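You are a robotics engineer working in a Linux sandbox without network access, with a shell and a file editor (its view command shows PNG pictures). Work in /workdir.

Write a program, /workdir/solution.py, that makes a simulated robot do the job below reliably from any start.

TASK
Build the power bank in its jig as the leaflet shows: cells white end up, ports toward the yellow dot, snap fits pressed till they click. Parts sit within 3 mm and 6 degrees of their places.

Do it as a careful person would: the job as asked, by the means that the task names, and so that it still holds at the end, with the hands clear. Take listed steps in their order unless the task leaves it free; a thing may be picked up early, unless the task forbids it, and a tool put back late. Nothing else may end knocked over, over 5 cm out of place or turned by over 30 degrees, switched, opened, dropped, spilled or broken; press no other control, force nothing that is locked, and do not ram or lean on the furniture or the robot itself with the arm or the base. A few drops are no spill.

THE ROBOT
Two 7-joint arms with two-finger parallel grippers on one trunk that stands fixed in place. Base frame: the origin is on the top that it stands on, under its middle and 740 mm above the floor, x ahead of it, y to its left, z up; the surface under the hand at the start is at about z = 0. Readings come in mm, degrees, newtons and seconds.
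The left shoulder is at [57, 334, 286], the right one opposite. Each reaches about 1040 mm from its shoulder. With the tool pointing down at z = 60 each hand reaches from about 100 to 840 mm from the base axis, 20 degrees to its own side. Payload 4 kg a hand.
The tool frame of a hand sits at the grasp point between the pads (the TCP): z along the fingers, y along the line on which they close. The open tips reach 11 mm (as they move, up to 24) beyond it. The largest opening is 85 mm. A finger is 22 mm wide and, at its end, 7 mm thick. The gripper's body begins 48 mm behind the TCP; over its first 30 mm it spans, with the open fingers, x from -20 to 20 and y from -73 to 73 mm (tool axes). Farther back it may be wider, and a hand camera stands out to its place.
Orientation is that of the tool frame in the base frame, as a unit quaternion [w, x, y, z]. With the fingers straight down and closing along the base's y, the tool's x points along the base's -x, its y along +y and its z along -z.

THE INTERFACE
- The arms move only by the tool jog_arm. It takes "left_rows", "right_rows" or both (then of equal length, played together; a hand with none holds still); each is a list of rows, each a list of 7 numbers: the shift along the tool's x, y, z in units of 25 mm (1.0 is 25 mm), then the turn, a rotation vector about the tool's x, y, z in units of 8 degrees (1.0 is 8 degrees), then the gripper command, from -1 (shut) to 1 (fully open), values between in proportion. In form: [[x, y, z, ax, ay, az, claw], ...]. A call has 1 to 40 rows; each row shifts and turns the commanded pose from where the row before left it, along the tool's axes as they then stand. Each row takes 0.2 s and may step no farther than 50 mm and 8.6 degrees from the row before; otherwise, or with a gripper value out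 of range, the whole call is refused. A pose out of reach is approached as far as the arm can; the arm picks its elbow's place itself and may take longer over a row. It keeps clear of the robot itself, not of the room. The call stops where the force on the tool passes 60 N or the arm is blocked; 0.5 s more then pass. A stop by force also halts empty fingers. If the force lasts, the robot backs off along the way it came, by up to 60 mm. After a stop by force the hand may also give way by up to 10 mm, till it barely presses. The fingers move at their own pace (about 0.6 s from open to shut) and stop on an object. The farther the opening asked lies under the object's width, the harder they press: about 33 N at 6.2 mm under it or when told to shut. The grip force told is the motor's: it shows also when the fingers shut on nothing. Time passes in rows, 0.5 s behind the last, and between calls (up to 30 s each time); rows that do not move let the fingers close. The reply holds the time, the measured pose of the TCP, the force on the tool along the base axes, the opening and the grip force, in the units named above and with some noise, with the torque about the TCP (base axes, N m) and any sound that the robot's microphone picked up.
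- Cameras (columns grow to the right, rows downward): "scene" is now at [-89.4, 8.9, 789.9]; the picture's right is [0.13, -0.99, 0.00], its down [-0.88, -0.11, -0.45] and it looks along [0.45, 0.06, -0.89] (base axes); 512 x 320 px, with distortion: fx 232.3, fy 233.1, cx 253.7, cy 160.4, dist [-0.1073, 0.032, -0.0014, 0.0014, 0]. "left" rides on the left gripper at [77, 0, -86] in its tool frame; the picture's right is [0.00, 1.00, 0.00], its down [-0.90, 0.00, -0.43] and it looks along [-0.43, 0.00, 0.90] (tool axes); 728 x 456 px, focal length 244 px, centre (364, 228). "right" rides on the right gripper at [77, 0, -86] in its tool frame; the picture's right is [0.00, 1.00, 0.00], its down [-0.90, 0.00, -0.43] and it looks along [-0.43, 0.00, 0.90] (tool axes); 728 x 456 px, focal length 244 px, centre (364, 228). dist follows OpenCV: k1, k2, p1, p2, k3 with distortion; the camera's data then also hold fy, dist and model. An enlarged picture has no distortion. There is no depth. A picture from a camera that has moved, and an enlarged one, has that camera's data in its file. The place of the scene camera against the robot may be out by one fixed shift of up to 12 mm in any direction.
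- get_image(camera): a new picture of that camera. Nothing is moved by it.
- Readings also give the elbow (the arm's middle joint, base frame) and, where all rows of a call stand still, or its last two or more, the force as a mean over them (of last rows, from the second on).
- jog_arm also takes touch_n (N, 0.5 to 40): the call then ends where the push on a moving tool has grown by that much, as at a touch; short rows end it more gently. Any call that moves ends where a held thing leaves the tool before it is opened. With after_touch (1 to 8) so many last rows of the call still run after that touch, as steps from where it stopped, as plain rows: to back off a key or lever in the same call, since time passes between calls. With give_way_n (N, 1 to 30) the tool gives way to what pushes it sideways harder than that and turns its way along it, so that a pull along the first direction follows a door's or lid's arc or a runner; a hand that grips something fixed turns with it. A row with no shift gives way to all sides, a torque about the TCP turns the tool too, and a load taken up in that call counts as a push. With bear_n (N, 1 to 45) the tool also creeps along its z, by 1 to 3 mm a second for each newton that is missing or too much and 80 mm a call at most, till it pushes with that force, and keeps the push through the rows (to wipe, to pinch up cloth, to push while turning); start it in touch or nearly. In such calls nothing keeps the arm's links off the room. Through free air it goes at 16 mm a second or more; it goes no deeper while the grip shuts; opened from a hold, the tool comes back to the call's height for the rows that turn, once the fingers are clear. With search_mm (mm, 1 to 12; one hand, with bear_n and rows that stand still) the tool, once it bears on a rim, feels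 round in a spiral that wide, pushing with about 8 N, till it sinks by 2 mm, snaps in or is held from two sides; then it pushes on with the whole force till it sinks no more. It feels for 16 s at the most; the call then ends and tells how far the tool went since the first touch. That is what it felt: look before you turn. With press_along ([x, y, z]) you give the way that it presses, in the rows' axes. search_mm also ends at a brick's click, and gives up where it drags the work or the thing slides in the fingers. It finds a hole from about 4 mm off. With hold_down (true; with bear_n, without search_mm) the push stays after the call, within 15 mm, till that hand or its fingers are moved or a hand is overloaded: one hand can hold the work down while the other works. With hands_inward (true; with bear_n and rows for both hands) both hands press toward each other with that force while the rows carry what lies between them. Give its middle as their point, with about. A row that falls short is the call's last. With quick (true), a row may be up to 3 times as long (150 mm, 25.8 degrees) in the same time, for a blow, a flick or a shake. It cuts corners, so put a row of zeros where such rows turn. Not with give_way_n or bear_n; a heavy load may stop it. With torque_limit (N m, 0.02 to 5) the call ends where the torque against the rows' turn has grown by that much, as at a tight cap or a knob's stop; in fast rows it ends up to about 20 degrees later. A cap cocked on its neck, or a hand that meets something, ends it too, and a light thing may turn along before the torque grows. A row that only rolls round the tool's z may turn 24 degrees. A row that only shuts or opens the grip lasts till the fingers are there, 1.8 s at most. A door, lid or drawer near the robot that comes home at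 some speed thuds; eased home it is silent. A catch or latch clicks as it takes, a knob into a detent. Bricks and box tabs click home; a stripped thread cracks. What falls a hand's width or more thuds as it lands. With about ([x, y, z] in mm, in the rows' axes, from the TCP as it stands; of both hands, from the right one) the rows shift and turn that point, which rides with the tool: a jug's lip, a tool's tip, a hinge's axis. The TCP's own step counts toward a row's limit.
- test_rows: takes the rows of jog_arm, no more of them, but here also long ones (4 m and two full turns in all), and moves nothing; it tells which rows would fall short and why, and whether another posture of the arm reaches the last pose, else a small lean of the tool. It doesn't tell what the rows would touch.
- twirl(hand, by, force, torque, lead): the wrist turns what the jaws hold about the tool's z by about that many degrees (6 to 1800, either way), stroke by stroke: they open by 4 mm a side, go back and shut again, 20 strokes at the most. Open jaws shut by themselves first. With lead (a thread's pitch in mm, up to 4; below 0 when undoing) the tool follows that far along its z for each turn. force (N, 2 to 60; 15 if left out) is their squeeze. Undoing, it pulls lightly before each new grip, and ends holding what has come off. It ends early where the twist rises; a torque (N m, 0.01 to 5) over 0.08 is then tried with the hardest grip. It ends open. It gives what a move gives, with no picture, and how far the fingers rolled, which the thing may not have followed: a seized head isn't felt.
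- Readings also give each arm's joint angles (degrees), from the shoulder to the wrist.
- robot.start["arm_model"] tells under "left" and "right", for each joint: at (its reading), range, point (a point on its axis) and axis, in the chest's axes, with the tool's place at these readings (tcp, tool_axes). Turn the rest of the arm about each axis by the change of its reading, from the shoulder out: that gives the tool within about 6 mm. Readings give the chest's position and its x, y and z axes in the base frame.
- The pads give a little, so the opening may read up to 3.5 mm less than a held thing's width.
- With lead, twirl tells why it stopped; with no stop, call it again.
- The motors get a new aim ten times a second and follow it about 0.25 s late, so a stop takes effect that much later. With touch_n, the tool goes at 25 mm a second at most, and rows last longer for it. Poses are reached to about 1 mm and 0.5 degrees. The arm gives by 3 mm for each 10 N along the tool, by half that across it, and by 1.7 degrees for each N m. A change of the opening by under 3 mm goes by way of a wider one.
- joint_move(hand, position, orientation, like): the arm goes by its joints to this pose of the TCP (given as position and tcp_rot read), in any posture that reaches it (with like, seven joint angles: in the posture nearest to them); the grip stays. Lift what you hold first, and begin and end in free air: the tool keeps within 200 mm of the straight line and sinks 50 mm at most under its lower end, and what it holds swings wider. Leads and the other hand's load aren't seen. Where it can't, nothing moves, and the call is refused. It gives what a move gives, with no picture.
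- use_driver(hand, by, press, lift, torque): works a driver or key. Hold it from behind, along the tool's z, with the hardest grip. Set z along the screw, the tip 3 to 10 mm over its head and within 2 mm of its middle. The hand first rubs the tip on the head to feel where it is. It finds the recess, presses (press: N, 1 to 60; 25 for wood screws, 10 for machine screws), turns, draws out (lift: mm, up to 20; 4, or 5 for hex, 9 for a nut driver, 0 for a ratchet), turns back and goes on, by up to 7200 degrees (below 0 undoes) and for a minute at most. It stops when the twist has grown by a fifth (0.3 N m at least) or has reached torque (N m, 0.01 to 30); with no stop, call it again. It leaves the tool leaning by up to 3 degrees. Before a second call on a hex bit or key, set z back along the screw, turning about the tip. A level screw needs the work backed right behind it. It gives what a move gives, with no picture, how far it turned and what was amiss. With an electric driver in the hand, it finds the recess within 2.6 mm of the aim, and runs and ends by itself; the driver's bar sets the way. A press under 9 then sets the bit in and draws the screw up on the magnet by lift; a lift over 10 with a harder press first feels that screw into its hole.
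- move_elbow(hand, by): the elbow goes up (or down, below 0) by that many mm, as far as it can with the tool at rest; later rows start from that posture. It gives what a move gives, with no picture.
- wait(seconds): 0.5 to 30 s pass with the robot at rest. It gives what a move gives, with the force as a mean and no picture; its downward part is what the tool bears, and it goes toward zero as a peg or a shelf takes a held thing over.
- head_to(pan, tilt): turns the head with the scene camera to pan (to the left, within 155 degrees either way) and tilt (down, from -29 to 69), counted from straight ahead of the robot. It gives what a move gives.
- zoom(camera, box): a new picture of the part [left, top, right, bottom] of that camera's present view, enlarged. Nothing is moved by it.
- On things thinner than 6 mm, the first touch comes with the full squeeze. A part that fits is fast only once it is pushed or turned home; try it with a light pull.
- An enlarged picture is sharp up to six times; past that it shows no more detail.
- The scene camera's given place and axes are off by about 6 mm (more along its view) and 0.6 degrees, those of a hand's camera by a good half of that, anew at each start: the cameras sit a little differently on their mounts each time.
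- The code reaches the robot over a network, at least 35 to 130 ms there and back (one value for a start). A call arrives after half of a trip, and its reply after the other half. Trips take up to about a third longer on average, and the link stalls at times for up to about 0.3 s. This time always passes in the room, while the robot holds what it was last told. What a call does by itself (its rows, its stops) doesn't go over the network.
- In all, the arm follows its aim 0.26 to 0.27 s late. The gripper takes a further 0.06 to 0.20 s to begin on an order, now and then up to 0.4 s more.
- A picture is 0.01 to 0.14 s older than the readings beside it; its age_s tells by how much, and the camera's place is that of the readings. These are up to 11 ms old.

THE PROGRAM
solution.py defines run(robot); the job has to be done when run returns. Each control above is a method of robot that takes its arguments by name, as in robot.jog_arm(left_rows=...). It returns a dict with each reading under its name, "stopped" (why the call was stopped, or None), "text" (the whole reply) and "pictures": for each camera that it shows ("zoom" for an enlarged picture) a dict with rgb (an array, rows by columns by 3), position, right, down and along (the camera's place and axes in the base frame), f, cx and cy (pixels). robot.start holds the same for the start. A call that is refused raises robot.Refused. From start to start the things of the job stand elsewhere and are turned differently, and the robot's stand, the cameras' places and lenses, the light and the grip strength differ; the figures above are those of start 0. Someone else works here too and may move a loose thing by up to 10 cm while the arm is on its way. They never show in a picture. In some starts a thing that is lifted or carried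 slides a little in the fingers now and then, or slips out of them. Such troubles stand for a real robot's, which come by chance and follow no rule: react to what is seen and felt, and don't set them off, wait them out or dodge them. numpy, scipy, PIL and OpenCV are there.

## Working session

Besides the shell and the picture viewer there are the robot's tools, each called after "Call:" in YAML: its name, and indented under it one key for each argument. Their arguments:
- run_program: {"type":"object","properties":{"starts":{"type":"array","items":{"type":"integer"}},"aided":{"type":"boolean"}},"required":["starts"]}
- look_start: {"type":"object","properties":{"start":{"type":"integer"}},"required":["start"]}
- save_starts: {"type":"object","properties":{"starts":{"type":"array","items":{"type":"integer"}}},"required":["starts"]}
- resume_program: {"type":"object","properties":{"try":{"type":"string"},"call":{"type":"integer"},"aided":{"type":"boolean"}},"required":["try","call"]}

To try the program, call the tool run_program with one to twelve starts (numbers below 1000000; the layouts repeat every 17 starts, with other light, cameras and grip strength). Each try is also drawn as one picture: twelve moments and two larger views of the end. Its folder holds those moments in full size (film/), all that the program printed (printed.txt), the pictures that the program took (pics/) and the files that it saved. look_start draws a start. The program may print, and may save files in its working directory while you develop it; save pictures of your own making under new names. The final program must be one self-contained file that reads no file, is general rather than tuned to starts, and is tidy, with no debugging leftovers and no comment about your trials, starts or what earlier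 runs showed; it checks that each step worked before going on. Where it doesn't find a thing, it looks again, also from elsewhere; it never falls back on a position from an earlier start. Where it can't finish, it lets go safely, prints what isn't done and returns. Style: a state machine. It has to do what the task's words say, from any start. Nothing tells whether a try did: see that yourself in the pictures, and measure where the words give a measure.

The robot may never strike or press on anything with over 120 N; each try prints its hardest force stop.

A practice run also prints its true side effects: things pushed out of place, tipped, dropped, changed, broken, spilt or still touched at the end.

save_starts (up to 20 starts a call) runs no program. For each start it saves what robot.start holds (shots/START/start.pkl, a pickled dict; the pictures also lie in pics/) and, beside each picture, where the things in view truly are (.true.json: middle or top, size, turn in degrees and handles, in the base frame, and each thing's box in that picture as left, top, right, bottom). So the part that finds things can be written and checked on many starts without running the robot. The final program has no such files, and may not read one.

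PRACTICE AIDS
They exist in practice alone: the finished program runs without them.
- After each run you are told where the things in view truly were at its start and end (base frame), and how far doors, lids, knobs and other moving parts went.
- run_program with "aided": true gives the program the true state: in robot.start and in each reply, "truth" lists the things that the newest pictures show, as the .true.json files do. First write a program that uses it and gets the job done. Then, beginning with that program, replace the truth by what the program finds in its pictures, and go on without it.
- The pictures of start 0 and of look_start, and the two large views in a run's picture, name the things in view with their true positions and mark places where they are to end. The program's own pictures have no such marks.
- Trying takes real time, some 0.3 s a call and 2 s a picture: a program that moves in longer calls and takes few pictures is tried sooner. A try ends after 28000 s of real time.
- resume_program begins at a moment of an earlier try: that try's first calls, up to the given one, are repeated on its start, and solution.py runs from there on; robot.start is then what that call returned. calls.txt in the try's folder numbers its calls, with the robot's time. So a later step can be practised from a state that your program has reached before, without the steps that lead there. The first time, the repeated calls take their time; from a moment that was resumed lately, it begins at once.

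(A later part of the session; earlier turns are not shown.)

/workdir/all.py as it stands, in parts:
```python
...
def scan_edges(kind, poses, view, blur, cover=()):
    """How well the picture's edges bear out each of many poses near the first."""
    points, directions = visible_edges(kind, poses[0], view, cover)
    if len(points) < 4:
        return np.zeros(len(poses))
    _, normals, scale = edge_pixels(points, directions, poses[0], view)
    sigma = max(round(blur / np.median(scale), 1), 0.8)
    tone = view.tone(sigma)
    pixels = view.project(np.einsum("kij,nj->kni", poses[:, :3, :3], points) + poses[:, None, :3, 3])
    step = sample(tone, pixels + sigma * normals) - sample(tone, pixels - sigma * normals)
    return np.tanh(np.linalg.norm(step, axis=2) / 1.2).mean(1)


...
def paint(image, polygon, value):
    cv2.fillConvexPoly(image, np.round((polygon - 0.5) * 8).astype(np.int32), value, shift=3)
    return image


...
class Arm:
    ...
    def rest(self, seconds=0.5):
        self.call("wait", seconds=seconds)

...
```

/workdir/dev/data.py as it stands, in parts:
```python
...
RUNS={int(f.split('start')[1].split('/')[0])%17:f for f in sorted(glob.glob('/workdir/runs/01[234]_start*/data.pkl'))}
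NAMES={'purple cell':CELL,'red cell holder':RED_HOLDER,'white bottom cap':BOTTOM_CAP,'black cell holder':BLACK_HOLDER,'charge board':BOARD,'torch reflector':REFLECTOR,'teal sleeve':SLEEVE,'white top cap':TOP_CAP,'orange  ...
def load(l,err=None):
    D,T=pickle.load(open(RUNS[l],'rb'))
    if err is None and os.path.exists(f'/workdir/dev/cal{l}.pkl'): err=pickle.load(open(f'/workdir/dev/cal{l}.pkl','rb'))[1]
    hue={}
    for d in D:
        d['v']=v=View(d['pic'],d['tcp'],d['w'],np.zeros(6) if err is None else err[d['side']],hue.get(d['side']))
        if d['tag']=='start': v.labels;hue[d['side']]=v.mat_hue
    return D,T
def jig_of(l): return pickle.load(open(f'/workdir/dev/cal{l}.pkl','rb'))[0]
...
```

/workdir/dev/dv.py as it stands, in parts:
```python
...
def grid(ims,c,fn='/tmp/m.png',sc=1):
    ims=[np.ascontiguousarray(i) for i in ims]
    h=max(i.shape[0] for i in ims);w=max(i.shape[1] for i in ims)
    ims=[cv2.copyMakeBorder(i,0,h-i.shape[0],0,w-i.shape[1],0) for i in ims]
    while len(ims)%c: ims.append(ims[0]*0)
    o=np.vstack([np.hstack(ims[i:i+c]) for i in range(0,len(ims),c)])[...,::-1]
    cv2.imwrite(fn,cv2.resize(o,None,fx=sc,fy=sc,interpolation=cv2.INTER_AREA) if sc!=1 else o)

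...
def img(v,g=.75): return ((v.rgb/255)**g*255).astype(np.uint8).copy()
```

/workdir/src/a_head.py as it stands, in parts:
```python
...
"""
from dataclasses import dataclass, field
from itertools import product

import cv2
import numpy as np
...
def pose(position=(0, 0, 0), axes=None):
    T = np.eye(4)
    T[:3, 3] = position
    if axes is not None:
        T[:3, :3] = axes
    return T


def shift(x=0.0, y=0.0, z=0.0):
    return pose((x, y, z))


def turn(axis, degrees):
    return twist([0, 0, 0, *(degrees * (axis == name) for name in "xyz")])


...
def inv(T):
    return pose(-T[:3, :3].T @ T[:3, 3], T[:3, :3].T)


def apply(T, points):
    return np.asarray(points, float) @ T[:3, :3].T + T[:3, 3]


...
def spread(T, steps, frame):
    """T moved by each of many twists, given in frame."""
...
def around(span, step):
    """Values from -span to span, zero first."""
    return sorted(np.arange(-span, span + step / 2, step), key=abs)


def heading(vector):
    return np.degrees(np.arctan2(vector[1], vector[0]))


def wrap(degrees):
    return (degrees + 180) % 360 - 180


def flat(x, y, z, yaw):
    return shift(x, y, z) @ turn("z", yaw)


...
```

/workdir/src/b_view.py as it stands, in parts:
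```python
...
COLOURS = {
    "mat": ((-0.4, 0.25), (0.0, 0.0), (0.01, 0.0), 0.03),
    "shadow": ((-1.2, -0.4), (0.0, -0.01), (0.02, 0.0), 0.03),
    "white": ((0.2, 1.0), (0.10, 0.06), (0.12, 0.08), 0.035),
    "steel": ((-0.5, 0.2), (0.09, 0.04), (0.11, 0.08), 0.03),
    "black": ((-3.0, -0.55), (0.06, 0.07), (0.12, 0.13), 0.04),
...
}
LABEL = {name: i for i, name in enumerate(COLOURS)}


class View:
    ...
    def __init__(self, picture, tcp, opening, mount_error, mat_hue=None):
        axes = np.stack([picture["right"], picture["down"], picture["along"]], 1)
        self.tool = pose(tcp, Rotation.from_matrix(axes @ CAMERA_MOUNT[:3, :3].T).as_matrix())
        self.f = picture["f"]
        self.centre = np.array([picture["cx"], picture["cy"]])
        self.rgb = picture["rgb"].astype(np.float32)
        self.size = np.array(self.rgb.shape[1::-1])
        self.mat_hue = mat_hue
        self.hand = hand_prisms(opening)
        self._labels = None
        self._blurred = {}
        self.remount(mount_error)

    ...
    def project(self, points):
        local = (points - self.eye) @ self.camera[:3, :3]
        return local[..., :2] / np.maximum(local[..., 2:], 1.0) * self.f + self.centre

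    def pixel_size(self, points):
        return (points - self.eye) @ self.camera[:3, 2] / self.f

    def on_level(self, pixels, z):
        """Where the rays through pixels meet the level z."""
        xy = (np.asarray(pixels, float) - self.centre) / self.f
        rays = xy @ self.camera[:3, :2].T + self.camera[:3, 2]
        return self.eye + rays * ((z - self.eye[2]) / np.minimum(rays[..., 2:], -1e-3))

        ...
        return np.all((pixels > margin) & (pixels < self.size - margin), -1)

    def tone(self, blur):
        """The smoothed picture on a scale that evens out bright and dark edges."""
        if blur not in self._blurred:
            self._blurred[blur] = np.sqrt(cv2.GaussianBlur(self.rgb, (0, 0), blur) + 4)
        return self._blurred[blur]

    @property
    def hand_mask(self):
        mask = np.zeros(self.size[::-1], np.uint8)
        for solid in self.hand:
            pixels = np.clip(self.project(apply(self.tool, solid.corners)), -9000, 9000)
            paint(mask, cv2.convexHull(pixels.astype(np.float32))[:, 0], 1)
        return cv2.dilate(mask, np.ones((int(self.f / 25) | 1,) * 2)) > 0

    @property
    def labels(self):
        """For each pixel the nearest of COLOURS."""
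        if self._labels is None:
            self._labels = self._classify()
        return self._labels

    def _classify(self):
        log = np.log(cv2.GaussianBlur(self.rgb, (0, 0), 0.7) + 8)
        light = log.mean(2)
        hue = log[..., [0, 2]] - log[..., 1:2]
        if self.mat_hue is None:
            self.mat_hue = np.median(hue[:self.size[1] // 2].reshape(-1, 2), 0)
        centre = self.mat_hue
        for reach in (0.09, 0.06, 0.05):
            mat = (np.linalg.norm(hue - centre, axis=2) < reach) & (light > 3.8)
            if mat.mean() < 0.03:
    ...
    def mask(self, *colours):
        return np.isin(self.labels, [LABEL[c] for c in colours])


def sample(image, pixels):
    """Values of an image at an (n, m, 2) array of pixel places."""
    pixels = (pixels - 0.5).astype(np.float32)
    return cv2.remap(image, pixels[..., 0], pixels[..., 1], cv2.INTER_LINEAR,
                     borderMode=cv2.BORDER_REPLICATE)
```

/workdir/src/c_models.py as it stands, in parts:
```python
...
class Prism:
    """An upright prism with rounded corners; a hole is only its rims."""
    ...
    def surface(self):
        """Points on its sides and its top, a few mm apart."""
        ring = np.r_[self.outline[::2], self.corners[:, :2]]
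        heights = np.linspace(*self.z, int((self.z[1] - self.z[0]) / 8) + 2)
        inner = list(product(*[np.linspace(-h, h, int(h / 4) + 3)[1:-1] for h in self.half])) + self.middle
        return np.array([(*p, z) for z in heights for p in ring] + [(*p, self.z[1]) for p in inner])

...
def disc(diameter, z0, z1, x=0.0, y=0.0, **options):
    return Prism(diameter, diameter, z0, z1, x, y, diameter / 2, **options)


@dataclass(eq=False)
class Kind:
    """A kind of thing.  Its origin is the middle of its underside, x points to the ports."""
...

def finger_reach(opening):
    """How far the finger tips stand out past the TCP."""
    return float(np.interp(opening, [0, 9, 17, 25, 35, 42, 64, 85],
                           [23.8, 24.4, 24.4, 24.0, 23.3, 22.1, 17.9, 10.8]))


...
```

View /tmp/m.png

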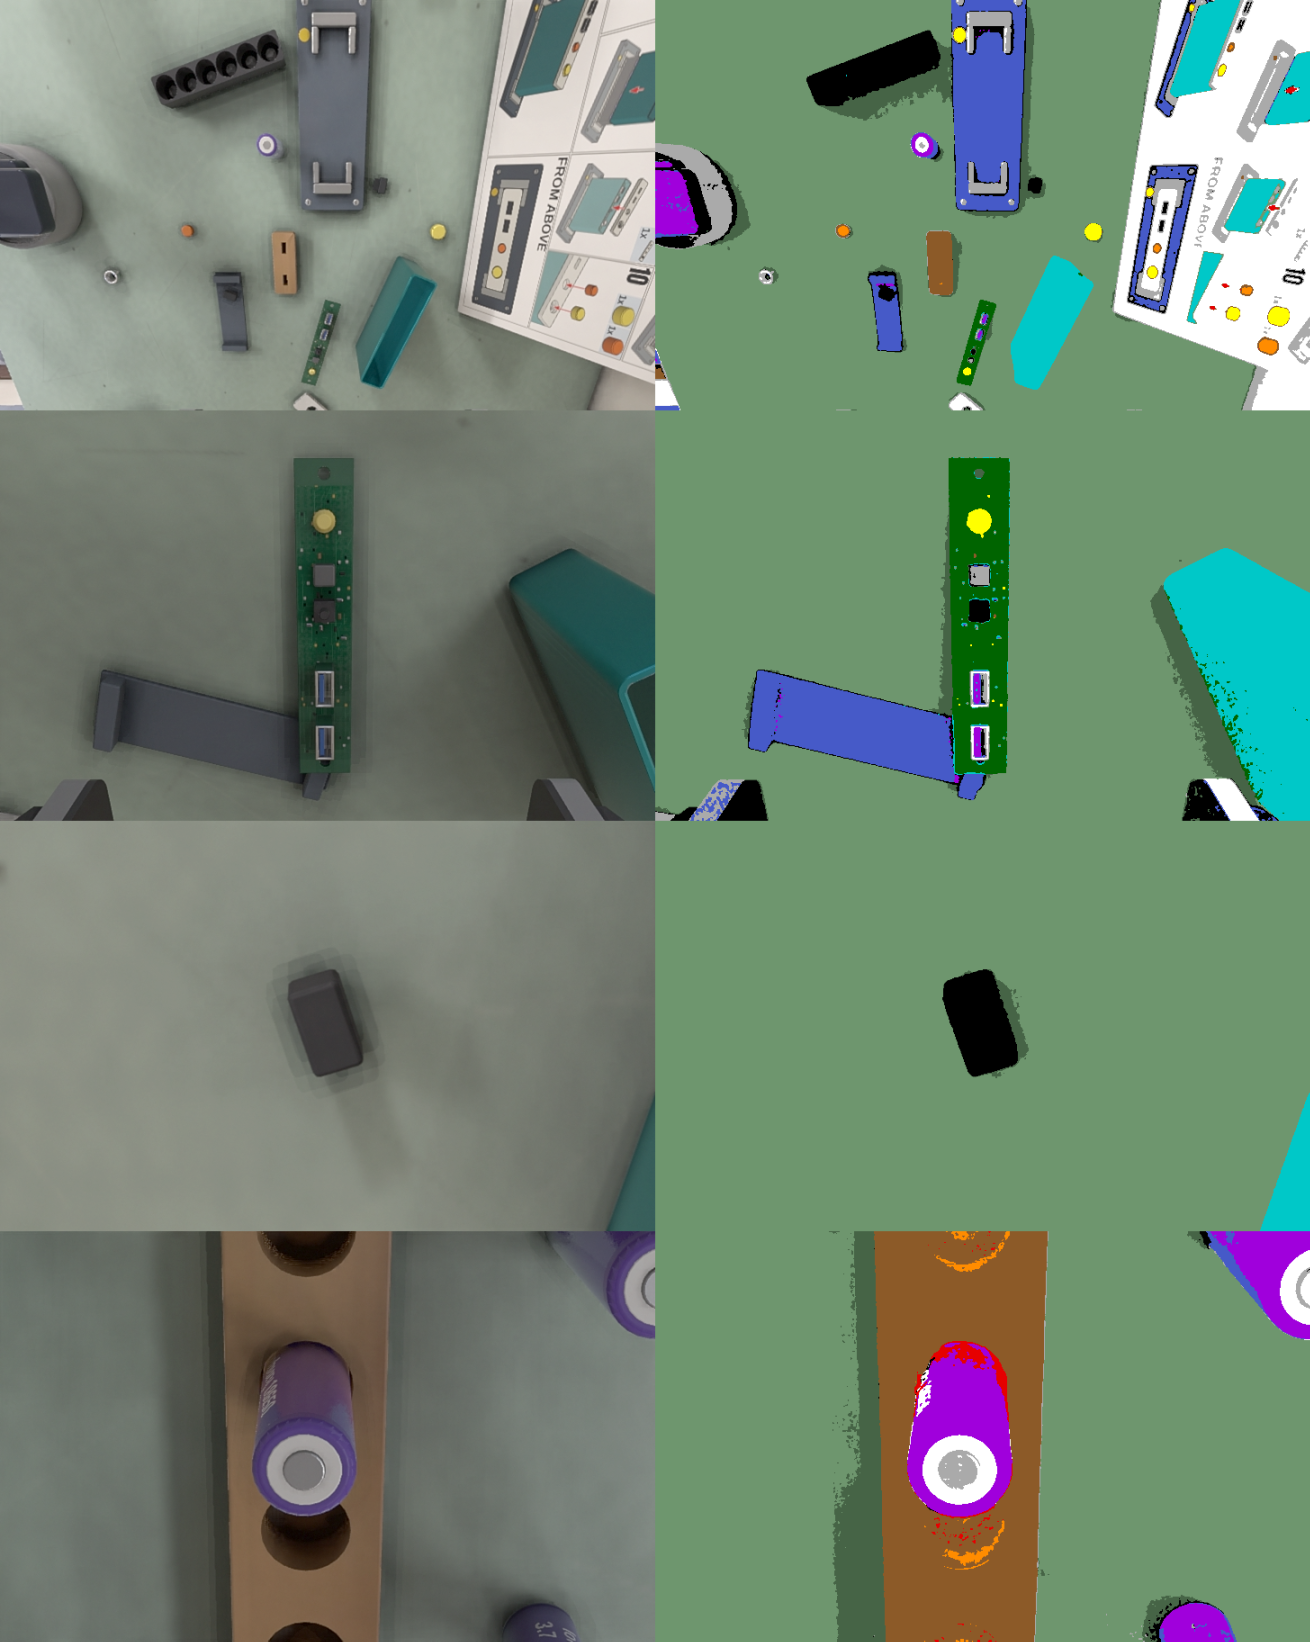

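```bash
cd /workdir && python3 - <<'E'
s=open('src/c_models.py').read()
a=s.index('@dataclass(eq=False)\nclass Kind');b=s.index('def finger_reach')
s=s[:a]+'''class Easel:
    """A sheet that leans back from its foot at x = 0."""
    hole, width, height, lean, depth = False, 420.0, 265.0, 0.52, 195.0

    def __init__(self):
        section = [(0, 0), (self.lean * self.height, self.height), (self.depth, self.height), (self.depth, 0)]
        self.corners = np.array([(x, y, z) for x, z in section for y in (-self.width / 2, self.width / 2)])

    def surface(self):
        heights, half = np.linspace(0, self.height, 34), self.width / 2
        return np.array([(self.lean * z, y, z) for z in heights for y in np.linspace(-half, half, 36)]
                        + [(x, y, z) for z in heights[::2] for y in (-half, half)
                           for x in np.arange(self.lean * z, self.depth, 14)])


UPRIGHT, OVERTURNED, ON_END = np.eye(4), turn("x", 180), turn("y", 90)
ON_SIDES = (turn("x", 90), turn("x", -90))


@dataclass(eq=False)
class Kind:
    """A kind of thing.  Its origin is the middle of its underside, x points to the ports."""
    name: str
    colours: tuple             # the first is the one to look for
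    prisms: list
    symmetry: int = 180        # the turn after which it looks the same; 0 if it is round
    spots: tuple = ()          # (x, y, z, colours): what tells it from a like thing
    tumbled: tuple = ()        # the ways it can lie other than upright
    grip: tuple = ()           # x, height of the finger tips and width where it is held
    press: tuple = ()          # x, height and opening of the finger tips that press it, and the force
    snaps: bool = False
    seat: float = 0.0          # height of its underside over the jig's plate when built in
    entry: float = 0.0         # how far over its seat it first meets what it goes on
    places: tuple = (0.0,)     # where along the jig it belongs

    def __post_init__(self):
        self.solids = [p for p in self.prisms if not p.hole]
        self.corners = np.concatenate([p.corners for p in self.solids])
        self.surface = np.concatenate([p.surface() for p in self.solids])
        self.size = np.ptp(self.corners, axis=0)
        self.middle = np.array([0, 0, self.size[2] / 2])
        self.long = self.size[0] > 40


PITCH = 20.4
POCKETS = tuple(PITCH * (k - 2.5) for k in range(6))
PORTS, SWITCH, LAMP = (42.0, 20.0), -8.0, -40.0
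PLATE_TOP = 12.0
GROUND, PALE = ("mat", "shadow"), ("white", "steel")
DARK = ("black", "steel", "mat", "shadow", "green", "slate")

JIG = Kind("jig", ("slate", "steel", "white"), [
    Prism(182, 68, 0, PLATE_TOP, r=3),
    disc(10, PLATE_TOP, PLATE_TOP, 60, 27, hole=True),
    *[disc(6, PLATE_TOP, 12.6, x, y, hole=True) for x in (-84, 84) for y in (-26, 26)],
    *[Prism(10, 40, PLATE_TOP, 17, x, r=1) for x in (-70.5, 70.5)],
    *[Prism(20, 5.5, PLATE_TOP, 16, x, y, r=1) for x in (-55.5, 55.5) for y in (-17.2, 17.2)],
], symmetry=360, spots=((60, 27, PLATE_TOP, ("yellow",)),))

LEAFLET = Kind("leaflet", PALE, [Easel()], symmetry=360)
PILLAR = Kind("pillar", PALE, [disc(120, 0, 330)], symmetry=0)
CELL_RACK = Kind("cell rack", ("wood", "orange"), [Prism(200, 36, 0, 22, r=3)])
STOPPER_STAND = Kind("stopper stand", ("wood", "orange"), [Prism(76, 28, 0, 10, r=3)])
BOARD_REST = Kind("board rest", ("slate",), [Prism(106, 28, 0, 3), *[Prism(8, 28, 3, 12, x) for x in (-49, 49)]])

BOTTOM_CAP = Kind("bottom cap", PALE, [
    Prism(130.2, 28.1, 0, 7, r=3), Prism(125.2, 22.9, 7, 10, r=1),
    *[disc(5, 10, 14, x, rims=(0,)) for x in (-41, 41)],
], spots=tuple((x, 0, 10, ("white",)) for x in (-20, -8, 8, 20)), tumbled=(OVERTURNED,),
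    grip=(0, 1.5, 28), press=(0, 10, 0, 24), snaps=True, entry=5)

BLACK_HOLDER = Kind("black cell holder", ("black",), [
    Prism(125, 22.9, 0, 25, r=2), *[disc(19.9, 25, 25, x, hole=True, rims=(1,)) for x in POCKETS],
], tumbled=(OVERTURNED, *ON_SIDES), grip=(0, 9, 22.9), press=(0, 25, 8, 18), snaps=True, seat=10.2, entry=4)

CELL = Kind("cell", ("purple",), [
    disc(18.3, 0, 65), disc(13.2, 65, 65, hole=True, rims=(1,)), disc(7.4, 65, 66, rims=(1,)),
], symmetry=0, spots=tuple((x, y, 65, ("white",)) for x, y in ((5.2, 0), (-5.2, 0), (0, 5.2), (0, -5.2))),
    tumbled=(OVERTURNED, ON_END), grip=(0, 42, 18.3), seat=15, entry=20, places=POCKETS)

RED_HOLDER = Kind("red cell holder", ("red",), [
    Prism(124.5, 23, 0, 14, r=1), *[disc(3.3, 14, 18.5, x, rims=(0,)) for x in (-56, 56)],
    *[disc(20, 0, 0, x, hole=True, rims=(0,)) for x in POCKETS],
], tumbled=(OVERTURNED, *ON_SIDES), grip=(0, 2, 23), press=(0, 14, 0, 20), seat=71.1, entry=10)

BOARD = Kind("charge board", ("green",), [
    Prism(121.9, 20.9, 0, 1.6), *[Prism(14.3, 7, 1.6, 13, x) for x in PORTS],
    Prism(8, 8, 1.6, 5.6, SWITCH), Prism(8, 8, 1.6, 5.6, -21, r=1), disc(8, 1.6, 5.6, LAMP),
    *[disc(4.3, 0, 1.6, x, hole=True) for x in (-56, 56)],
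], symmetry=360, spots=((LAMP, 0, 5, ("yellow",)),), tumbled=(turn("x", 132), turn("x", -132)),
    grip=(31, 4, 7), press=(20, 13, 0, 12), snaps=True, seat=85.2, entry=4.5)

REFLECTOR = Kind("torch reflector", PALE + ("black",), [
    disc(14.8, 0, 11), disc(11.5, 11, 11, hole=True, rims=(1,)), disc(8.4, 0, 0, hole=True, rims=(0,)),
], symmetry=0, tumbled=(OVERTURNED, ON_END),
    grip=(0, 3, 14.8), press=(0, 11, 0, 10), snaps=True, seat=86.8, entry=4, places=(LAMP,))

SLEEVE = Kind("sleeve", ("teal",), [
    Prism(129.6, 27.7, 0, 92, r=3), Prism(126.4, 24, 0, 92, r=1, hole=True),
], tumbled=(ON_SIDES[0], ON_END), grip=(0, 64, 28), press=(0, 92, 19, 20), snaps=True, seat=7.2, entry=91)

TOP_CAP = Kind("top cap", PALE, [
    Prism(129.6, 27.9, 3, 10, r=3.5), Prism(125, 23, 0, 3, r=1),
    *[Prism(12.5, 4.6, 0, 10, x, hole=True) for x in PORTS],
    disc(12.4, 10, 10, SWITCH, hole=True, rims=(1,)), disc(16.4, 10, 10, LAMP, hole=True, rims=(1,)),
], symmetry=360, spots=((20, 0, 10, DARK), (42, 0, 10, DARK), (LAMP, 0, 10, DARK),
                        (-21, 0, 10, ("white",)), (42, 6, 10, ("white",))), tumbled=(OVERTURNED,),
    grip=(0, 4, 27.9), press=(6, 10, 0, 24), snaps=True, seat=96.1, entry=3)

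LENS = Kind("torch lens", ("yellow",), [disc(15.9, 0, 9)], symmetry=0, tumbled=(ON_END,),
            grip=(0, 4.8, 15.9), press=(0, 9, 0, 12), snaps=True, seat=101.9, entry=4.2, places=(LAMP,))

BUTTON = Kind("button", ("orange",), [disc(11.9, 0, 9)], symmetry=0, tumbled=(ON_END,),
              grip=(0, 4.8, 11.9), press=(0, 9, 0, 12), snaps=True, seat=101.9, entry=4.2, places=(SWITCH,))

STOPPER = Kind("dust stopper", ("black",), [Prism(15.8, 9.1, 6, 14, r=1), Prism(12, 4.2, 0, 6, r=0.5)],
               tumbled=(OVERTURNED, ON_SIDES[0], ON_END),
               grip=(0, 7, 9.1), press=(0, 14, 0, 20), seat=100.1, entry=6, places=PORTS)

LEAFLET_STEPS = (BOTTOM_CAP, BLACK_HOLDER, CELL, RED_HOLDER, BOARD, REFLECTOR, SLEEVE, TOP_CAP,
                 LENS, BUTTON, STOPPER)
FIXTURES = (CELL_RACK, STOPPER_STAND, BOARD_REST)

# Things that may hide others come first; those that look alike go together.
SEARCH_ORDER = ((CELL,), (SLEEVE,), (LENS,), (BUTTON,), (BOARD,), (RED_HOLDER,), (BLACK_HOLDER,),
                (TOP_CAP, BOTTOM_CAP), (CELL_RACK, STOPPER_STAND), (BOARD_REST,), (REFLECTOR,), (STOPPER,))


@dataclass(eq=False)
class Thing:
    kind: Kind
    pose: np.ndarray
    score: float = 1.0         # how well the pictures bear it out
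    examined: bool = False     # whether its pose was measured from close by

    @property
    def middle(self):
        return apply(self.pose, self.kind.middle)

    @property
    def corners(self):
        return apply(self.pose, self.kind.corners)

    @property
    def surface(self):
        return apply(self.pose, self.kind.surface)

    @property
    def upright(self):
        return self.pose[2, 2] > 0.9


'''+s[b:]
s=s.replace('''        heights = np.linspace(*self.z, int((self.z[1] - self.z[0]) / 8) + 2)
        inner = list(product(*[np.linspace(-h, h, int(h / 4) + 3)[1:-1] for h in self.half])) + self.middle
''','''        heights = np.linspace(*self.z, int((self.z[1] - self.z[0]) / 12) + 2)
        across = [np.linspace(-h, h, int(h / 4) + 3)[1:-1] for h in self.half - 0.3 * self.r]
        inner = list(product(*across)) + self.middle
''')
open('src/c_models.py','w').write(s)
s=open('src/b_view.py').read()
s=s.replace('''    @property
    def hand_mask(self):
        mask = np.zeros(self.size[::-1], np.uint8)
        for solid in self.hand:
            pixels = np.clip(self.project(apply(self.tool, solid.corners)), -9000, 9000)
            paint(mask, cv2.convexHull(pixels.astype(np.float32))[:, 0], 1)
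        return cv2.dilate(mask, np.ones((int(self.f / 25) | 1,) * 2)) > 0

    @property
    def labels(self):
        """For each pixel the nearest of COLOURS."""
        if self._labels is None:
            self._labels = self._classify()
        return self._labels

    def _classify(self):
''','''    def outlines(self, solids, T):
        """The outlines in the picture of convex solids at pose T."""
        pixels = [np.clip(self.project(apply(T, solid.corners)), -2e4, 2e4) for solid in solids]
        return [cv2.convexHull(p.astype(np.float32))[:, 0] for p in pixels]

    def covered(self, solids, T, grow=0.0):
        """The pixels that solids at pose T cover, grown by so many pixels."""
        mask = paint(np.zeros(self.size[::-1], np.uint8), self.outlines(solids, T))
        return cv2.dilate(mask, np.ones((2 * int(grow) + 1,) * 2)) > 0

    @cached_property
    def hand_mask(self):
        return self.covered(self.hand, self.tool, self.f / 50)

    @cached_property
    def labels(self):
        """For each pixel the nearest of COLOURS."""
''').replace("        self._labels = None\n","")
s=s.replace('''def sample(image''','''def paint(image, polygons):
    for polygon in polygons:
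        cv2.fillConvexPoly(image, np.round((polygon - 0.5) * 8).astype(np.int32), 1, shift=3)
    return image


def sample(image''')
s=s.replace('''        return np.isin(self.labels, [LABEL[c] for c in colours])
''','''        return np.isin(list(COLOURS), colours)[self.labels]

    def shows(self, points, colours):
        """Which points are in view, and which of these have one of the colours."""
        pixels = self.project(points)
        u, v = np.moveaxis(np.clip(pixels, 0, self.size - 1).astype(int), -1, 0)
        seen = self.inside(pixels) & ~self.hand_mask[v, u]
        return seen, seen & self.mask(*colours)[v, u]
''').replace('LABEL = {name: i for i, name in enumerate(COLOURS)}\n','')
open('src/b_view.py','w').write(s)
s=open('src/a_head.py').read()
s=s.replace("from dataclasses import dataclass, field\n","from dataclasses import dataclass\nfrom enum import Enum\nfrom functools import cached_property\n")
open('src/a_head.py','w').write(s)
E
cat > src/e_find.py <<'E'
# ------------------------------------------------------------------ finding things by outline

def resting(kind, tilt, level=0.0):
    """The pose of a thing turned by tilt that lies on a level, its middle over the origin."""
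    T = tilt @ shift(*-kind.middle)
    return shift(z=level - apply(T, kind.corners)[:, 2].min()) @ T


def own_pixels(kind, view):
    """The pixels of a kind's colours, with the small patches that they enclose."""
    mask = view.mask(*kind.colours)
    holes, count = ndimage.label(~mask)
    areas = np.bincount(holes.ravel())
    ground = np.bincount(holes.ravel(), view.mask(*GROUND).ravel())
    scale = view.pixel_size(view.on_level(view.size / 2, 0))
    fill = (areas * scale ** 2 < 450) & ((ground < 0.5 * areas) | kind.long)
    return (mask | fill[holes]) & ~view.hand_mask


def match_outline(kind, rest, view, own, ground, near, radius):
    """The score and pose near a pixel of the outline that best covers own and spares the ground."""
    height = apply(rest, kind.middle)[2]
    size = float(view.pixel_size(view.on_level(near, height)))
    zoom = min(1.0, size / (1.8 if kind.size.max() > 40 else 0.7))
    reach = radius + 0.65 * np.linalg.norm(kind.size) / size + 8 / zoom
    corner = np.floor(near - reach)
    side = int(2 * reach * zoom) + 2
    warp = np.float32([[zoom, 0, (0.5 - corner[0]) * zoom - 0.5], [0, zoom, (0.5 - corner[1]) * zoom - 0.5]])
    own, ground = (cv2.warpAffine(mask.astype(np.float32), warp, (side, side)) for mask in (own, ground))
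    rim = int(np.clip(3 * zoom / size, 2, 4))

    def best_of(yaws, pixel, radius):
        x, y, _ = view.on_level(pixel, height)
        found = []
        for yaw in yaws:
            polygons = [(p - pixel) * zoom for p in view.outlines(kind.solids, flat(x, y, 0, yaw) @ rest)]
            anchor = np.ceil(-np.concatenate(polygons).min(0).clip(max=0)) + rim + 1
            shape = (np.concatenate(polygons).max(0).clip(min=0) + anchor + rim + 2).astype(int)
            if shape.max() > 2 * side:
                continue
            body = paint(np.zeros(shape[::-1], np.float32), [p + anchor + 0.5 for p in polygons])
            ring = cv2.dilate(body, np.ones((2 * rim + 1,) * 2)) - body
            options = dict(anchor=tuple(anchor.astype(int)), borderType=cv2.BORDER_CONSTANT)
            score = (cv2.filter2D(own - ground, -1, body / body.sum(), **options)
                     - cv2.filter2D(own, -1, 0.8 * ring / ring.sum(), **options))
            middle = (pixel - corner) * zoom
            low = np.maximum(middle - radius * zoom - 1, 0).astype(int)
            high = np.maximum(middle + radius * zoom + 2, 0).astype(int)
            window = score[low[1]:high[1], low[0]:high[0]]
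            if window.size:
                _, value, _, place = cv2.minMaxLoc(window)
                found.append((value, yaw, (low + place + 0.5) / zoom + corner))
        return max(found, key=lambda f: f[0], default=(-1, 0, pixel))

    round_on_top = not kind.symmetry and abs(rest[2, 2]) > 0.9
    step = 7.5 if kind.size.max() > 40 else 20
    _, yaw, pixel = best_of([0] if round_on_top else np.arange(0, 180, step), near, radius)
    score, yaw, pixel = best_of([0] if round_on_top else yaw + step * np.linspace(-0.8, 0.8, 9), pixel, 8 / size)
    x, y, _ = view.on_level(pixel, height)
    return score, flat(x, y, 0, yaw) @ rest


def reversed_pose(kind, T):
    """The thing turned half round about the vertical through its middle."""
    middle = shift(*apply(T, kind.middle))
    return middle @ turn("z", 180) @ inv(middle) @ T


def spot_share(kind, T, view):
    """The share of a thing's telltale spots that have their colours; a half if none can be seen."""
    if not kind.spots:
        return 1.0
    if apply(inv(T), view.eye)[2] < kind.size[2] + 10:
        return 0.5
    patch = np.array([(0, 0, 0), (1, 1, 0), (1, -1, 0), (-1, 1, 0), (-1, -1, 0)])
    seen, right = np.sum([view.shows(apply(T, spot[:3] + patch), spot[3]) for spot in kind.spots], (0, 2))
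    return right / seen if seen else 0.5


def patches(mask, view, least_area, most_area):
    """The patches of a mask within a range of areas, largest first, each with its middle and radius."""
    count, index, stats, _ = cv2.connectedComponentsWithStats(mask.astype(np.uint8))
    found = []
    for k in 1 + np.argsort(-stats[1:, 4])[:60]:
        left, top, width, height, area = stats[k]
        middle = np.array([left + width / 2, top + height / 2])
        place = view.on_level(middle, 10)
        if least_area < area * view.pixel_size(place) ** 2 < most_area and np.linalg.norm(place) < 1100:
            found.append((index == k, middle, max(width, height) / 2))
    return found


def best_match(kinds, view, own, ground, middle, radius, level):
    """The likeliest thing of these kinds at a patch.  Upright is tried first."""
    best = None
    for tumbled in (False, True):
        for kind in kinds:
            for tilt in kind.tumbled if tumbled else (UPRIGHT,):
                score, T = match_outline(kind, resting(kind, tilt, level), view, own, ground, middle, radius)
                for T in (T, reversed_pose(kind, T)):
                    thing = Thing(kind, T, score * (0.6 + 0.4 * spot_share(kind, T, view)) - 0.1 * tumbled)
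                    if best is None or thing.score > best.score:
                        best = thing
        if best.score > 0.65:
            break
    return best


def claim(thing, view):
    """The pixels that a thing accounts for.  Other things may lie on the jig and the fixtures."""
    kind, scale = thing.kind, max(view.pixel_size(thing.middle), 0.05)
    inside = view.covered(kind.solids, thing.pose, min((8 if kind is LEAFLET else 2) / scale + 1, 30))
    if kind is JIG:
        return inside & view.mask("slate") | view.covered(kind.prisms[1:], thing.pose, min(3 / scale, 30))
    return inside & view.mask(*kind.colours) if kind in FIXTURES else inside


def find_things(view, known, groups=SEARCH_ORDER, level=0.0):
    """The things that a view shows besides the known ones, taken to lie on that level."""
    taken = view.hand_mask.copy()
    for thing in known:
        if view.pixel_size(thing.corners).max() > 0:
            taken |= claim(thing, view)
    ground = view.mask(*GROUND) & ~view.hand_mask
    found = []
    for kinds in groups:
        kind = kinds[-1]
        own = own_pixels(kind, view)
        seeds = view.mask(kind.colours[0])
        sides = np.sort(kind.size)
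        least_area = (0.03 if kind is REFLECTOR else 0.15) * sides[2] * sides[0]
        queue = patches(seeds & ~taken, view, least_area, 9 * sides[2] * sides[1])[:14]
        while queue:
            patch, middle, radius = queue.pop(0)
            if (patch & ~taken).sum() < 0.3 * patch.sum():
                continue
            thing = best_match(kinds, view, own & ~taken, ground, middle, radius, level)
            pixels = claim(thing, view)
            if thing.score > 0.38 and (pixels & patch & ~taken).any():
                found.append(thing)
                taken |= pixels
                queue += patches(patch & ~taken, view, least_area, np.inf)
    return found


def coverage(thing, view):
    """The shares of a thing's outline that are in view, and that show the bare ground."""
    seen, _ = view.shows(thing.surface[::3], ())
    if seen.mean() < 0.15:
        return 0.0, 0.0
    inside = view.covered(thing.kind.solids, thing.pose) & ~view.hand_mask
    return seen.mean(), (inside & view.mask(*GROUND)).sum() / max(inside.sum(), 1)


def find_jig(view):
    """The jig's rough pose in a view as a thing, or None."""
    own, ground = own_pixels(JIG, view), view.mask(*GROUND) & ~view.hand_mask
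    found = []
    for _, middle, radius in patches(view.mask("slate") & ~view.hand_mask, view, 1500, 20000)[:5]:
        score, T = match_outline(JIG, UPRIGHT, view, own, ground, middle, radius)
        for T in (T, reversed_pose(JIG, T)):
            x, y, z, colours = JIG.spots[0]
            near_dot = [(x + dx, y + dy, z) for dx, dy in product(around(6, 2), repeat=2)]
            if score > 0.55 and view.shows(apply(T, near_dot), colours)[1].mean() > 0.1:
                found.append(Thing(JIG, T, score))
    return max(found, key=lambda thing: thing.score, default=None)


def find_leaflet(views, jig):
    """The leaflet that stands behind the jig, by the pale margin along its foot and sides."""
    easel = LEAFLET.solids[0]
    along, heights = np.linspace(-0.47, 0.47, 16) * easel.width, np.linspace(10, 110, 8)

    def border(inset):
        foot = [(easel.lean * inset, y, inset) if inset > 0 else (inset, y, 0) for y in along]
        return np.array(foot + [(easel.lean * z, side * (easel.width / 2 - inset), z)
                                for z in heights for side in (1, -1)])

    best, score = shift(*jig[:2, 3] + (180, 0)), 0.0
    for steps in ((around(100, 5), around(150, 10), around(8, 2)), (around(6, 2), around(10, 2), around(2, 0.5))):
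        poses = spread(best, [(x, y, 0, 0, 0, yaw) for x, y, yaw in product(*steps)], best)
        seen, right = 20.0, 0.0
        for points, colours in ((border(5), PALE), (border(-6), GROUND)):
            world = np.einsum("kij,nj->kni", poses[:, :3, :3], points) + poses[:, None, :3, 3]
            for view in views:
                counts = np.sum(view.shows(world, colours), 2)
                seen, right = seen + counts[0], right + counts[1]
        best, score = poses[(right / seen).argmax()], (right / seen).max()
    return Thing(LEAFLET, best, score)


E
cat > dev/t.py <<'E'
from data import *
ims=[];L=[int(a) for a in sys.argv[1:]] or sorted(RUNS)
for l in L:
    D,TR=load(l);J=jig_of(l);V=[d['v'] for d in D if d['tag']=='survey']
    t=time.time();lf=find_leaflet(V,J);t1=time.time()-t
    known=[Thing(JIG,J),lf]+[Thing(PILLAR,shift(x,y)) for x,y in((57,334),(57,-334),(-15,0))]
    print('==',l,'leaflet',(lf.pose[:2,3]-J[:2,3]).round(),round(heading(lf.pose[:3,0]),1),round(lf.score,2),round(t1,1))
    F=[]
    for v in V:
        f=find_things(v,known);F+=f;im=img(v)
        for th in known+f:
            for p in v.outlines(th.kind.solids,th.pose): cv2.polylines(im,[p.round().astype(np.int32)],True,(255,0,0),1)
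            if th in f: cv2.putText(im,'%s %.2f%s'%(th.kind.name[-6:],th.score,'' if th.upright else ' T'),tuple((v.project(th.middle)+8).astype(int).tolist()),0,.4,(255,255,0))
        ims.append(im)
    print('   time',round(time.time()-t,1))
    used=set()
    for tt in TR:
        if tt['name'] not in NAMES: continue
        k=NAMES[tt['name']];c=[(f.score,np.linalg.norm(f.middle[:2]-tt['centre'][:2]),f) for f in F if f.kind is k and np.linalg.norm(f.middle[:2]-tt['centre'][:2])<20]
        used|={x[2] for x in c}
        if not c: print('   MISS',tt);continue
        s,dist,f=max(c,key=lambda x:x[0]);dy=wrap(heading(f.pose[:3,0])-tt['yaw']-180)
        if k.symmetry==180: dy=wrap(2*dy)/2
        if s<.55 or dist>4 or not f.upright or (k.symmetry and abs(dy)>(4 if k.long else 25)): print('   weak',k.name,tt['centre'],tt['tilt'],'score %.2f dist %.1f dyaw %.0f'%(s,dist,dy),f.upright)
    print('   extra',[(f.kind.name[-7:],f.middle[:2].round().astype(int).tolist(),round(f.score,2)) for f in F if f not in used and f.kind not in FIXTURES and max(coverage(f,v)[1] for v in V)<.4])
if len(L)<3: grid(ims,2)
E
python3 dev/t.py 3
```

```text
== 3 leaflet [160.   0.] 0.5 0.79 1.3
   time 32.4
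   weak cell [109.0, 162.0, 33.0] 0 score 0.69 dist 4.3 dyaw -98 True
   MISS {'name': 'charge board', 'centre': [195.0, -55.0, 13.0], 'size': [122.0, 21.0, 13.0], 'yaw': -164.0, 'tilt': 6, 'foot_top_z': [0.0, 27.0]}
   MISS {'name': 'dust stopper', 'centre': [456.0, -2.0, 7.0], 'size': [16.0, 9.0, 14.0], 'yaw': -83.0, 'tilt': 0, 'foot_top_z': [0.0, 14.0]}
   extra [('ch lens', [17, 777], 0.63), ('tom cap', [757, 723], np.float64(0.64)), ('top cap', [455, 769], np.float64(0.48)), ('flector', [788, 779], 0.57), ('flector', [336, 748], 0.54), ('flector', [-67, 741], 0.58), ('flector', [747, 646], 0.39), ('flector', [784, 757], 0.54), ('flector', [336, 776], 0.52), ('flector', [-74, 766], 0.64), ('flector', [354, 777], 0.54), ('flector', [354, 746], 0.5), ('flector', [380, 777], 0.54), ('flector', [369, 765], 0.39), ('stopper', [93, 751], 0.57), ('stopper', [97, 773], 0.59), ('stopper', [105, 752], 0.4), ('stopper', [110, 775], 0.43), ('tom cap', [756, 494], np.float64(0.38)), ('top cap', [760, -454], np.float64(0.52)), ('flector', [-62, -486], 0.51), ('flector', [793, -505], 0.59), ('flector', [-62, -520], 0.48), ('flector', [789, -485], 0.47), ('flector', [-78, -509], 0.56), ('cell', [-64, -122], 0.43), ('flector', [175, 160], 0.51), ('flector', [-61, -218], 0.48), ('flector', [754, -214], 0.48), ('flector', [185, 176], 0.48), ('flector', [-61, -196], 0.5), ('flector', [774, -211], 0.5), ('flector', [181, 196], 0.5), ('flector', [-84, -218], 0.5), ('flector', [755, -192], 0.49), ('flector', [167, 185], 0.44), ('flector', [-85, -196], 0.5), ('flector', [762, -177], 0.58), ('flector', [166, 201], 0.39), ('flector', [-105, -219], 0.49), ('stopper', [374, 25], 0.71), ('stopper', [182, -61], 0.5)]
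```

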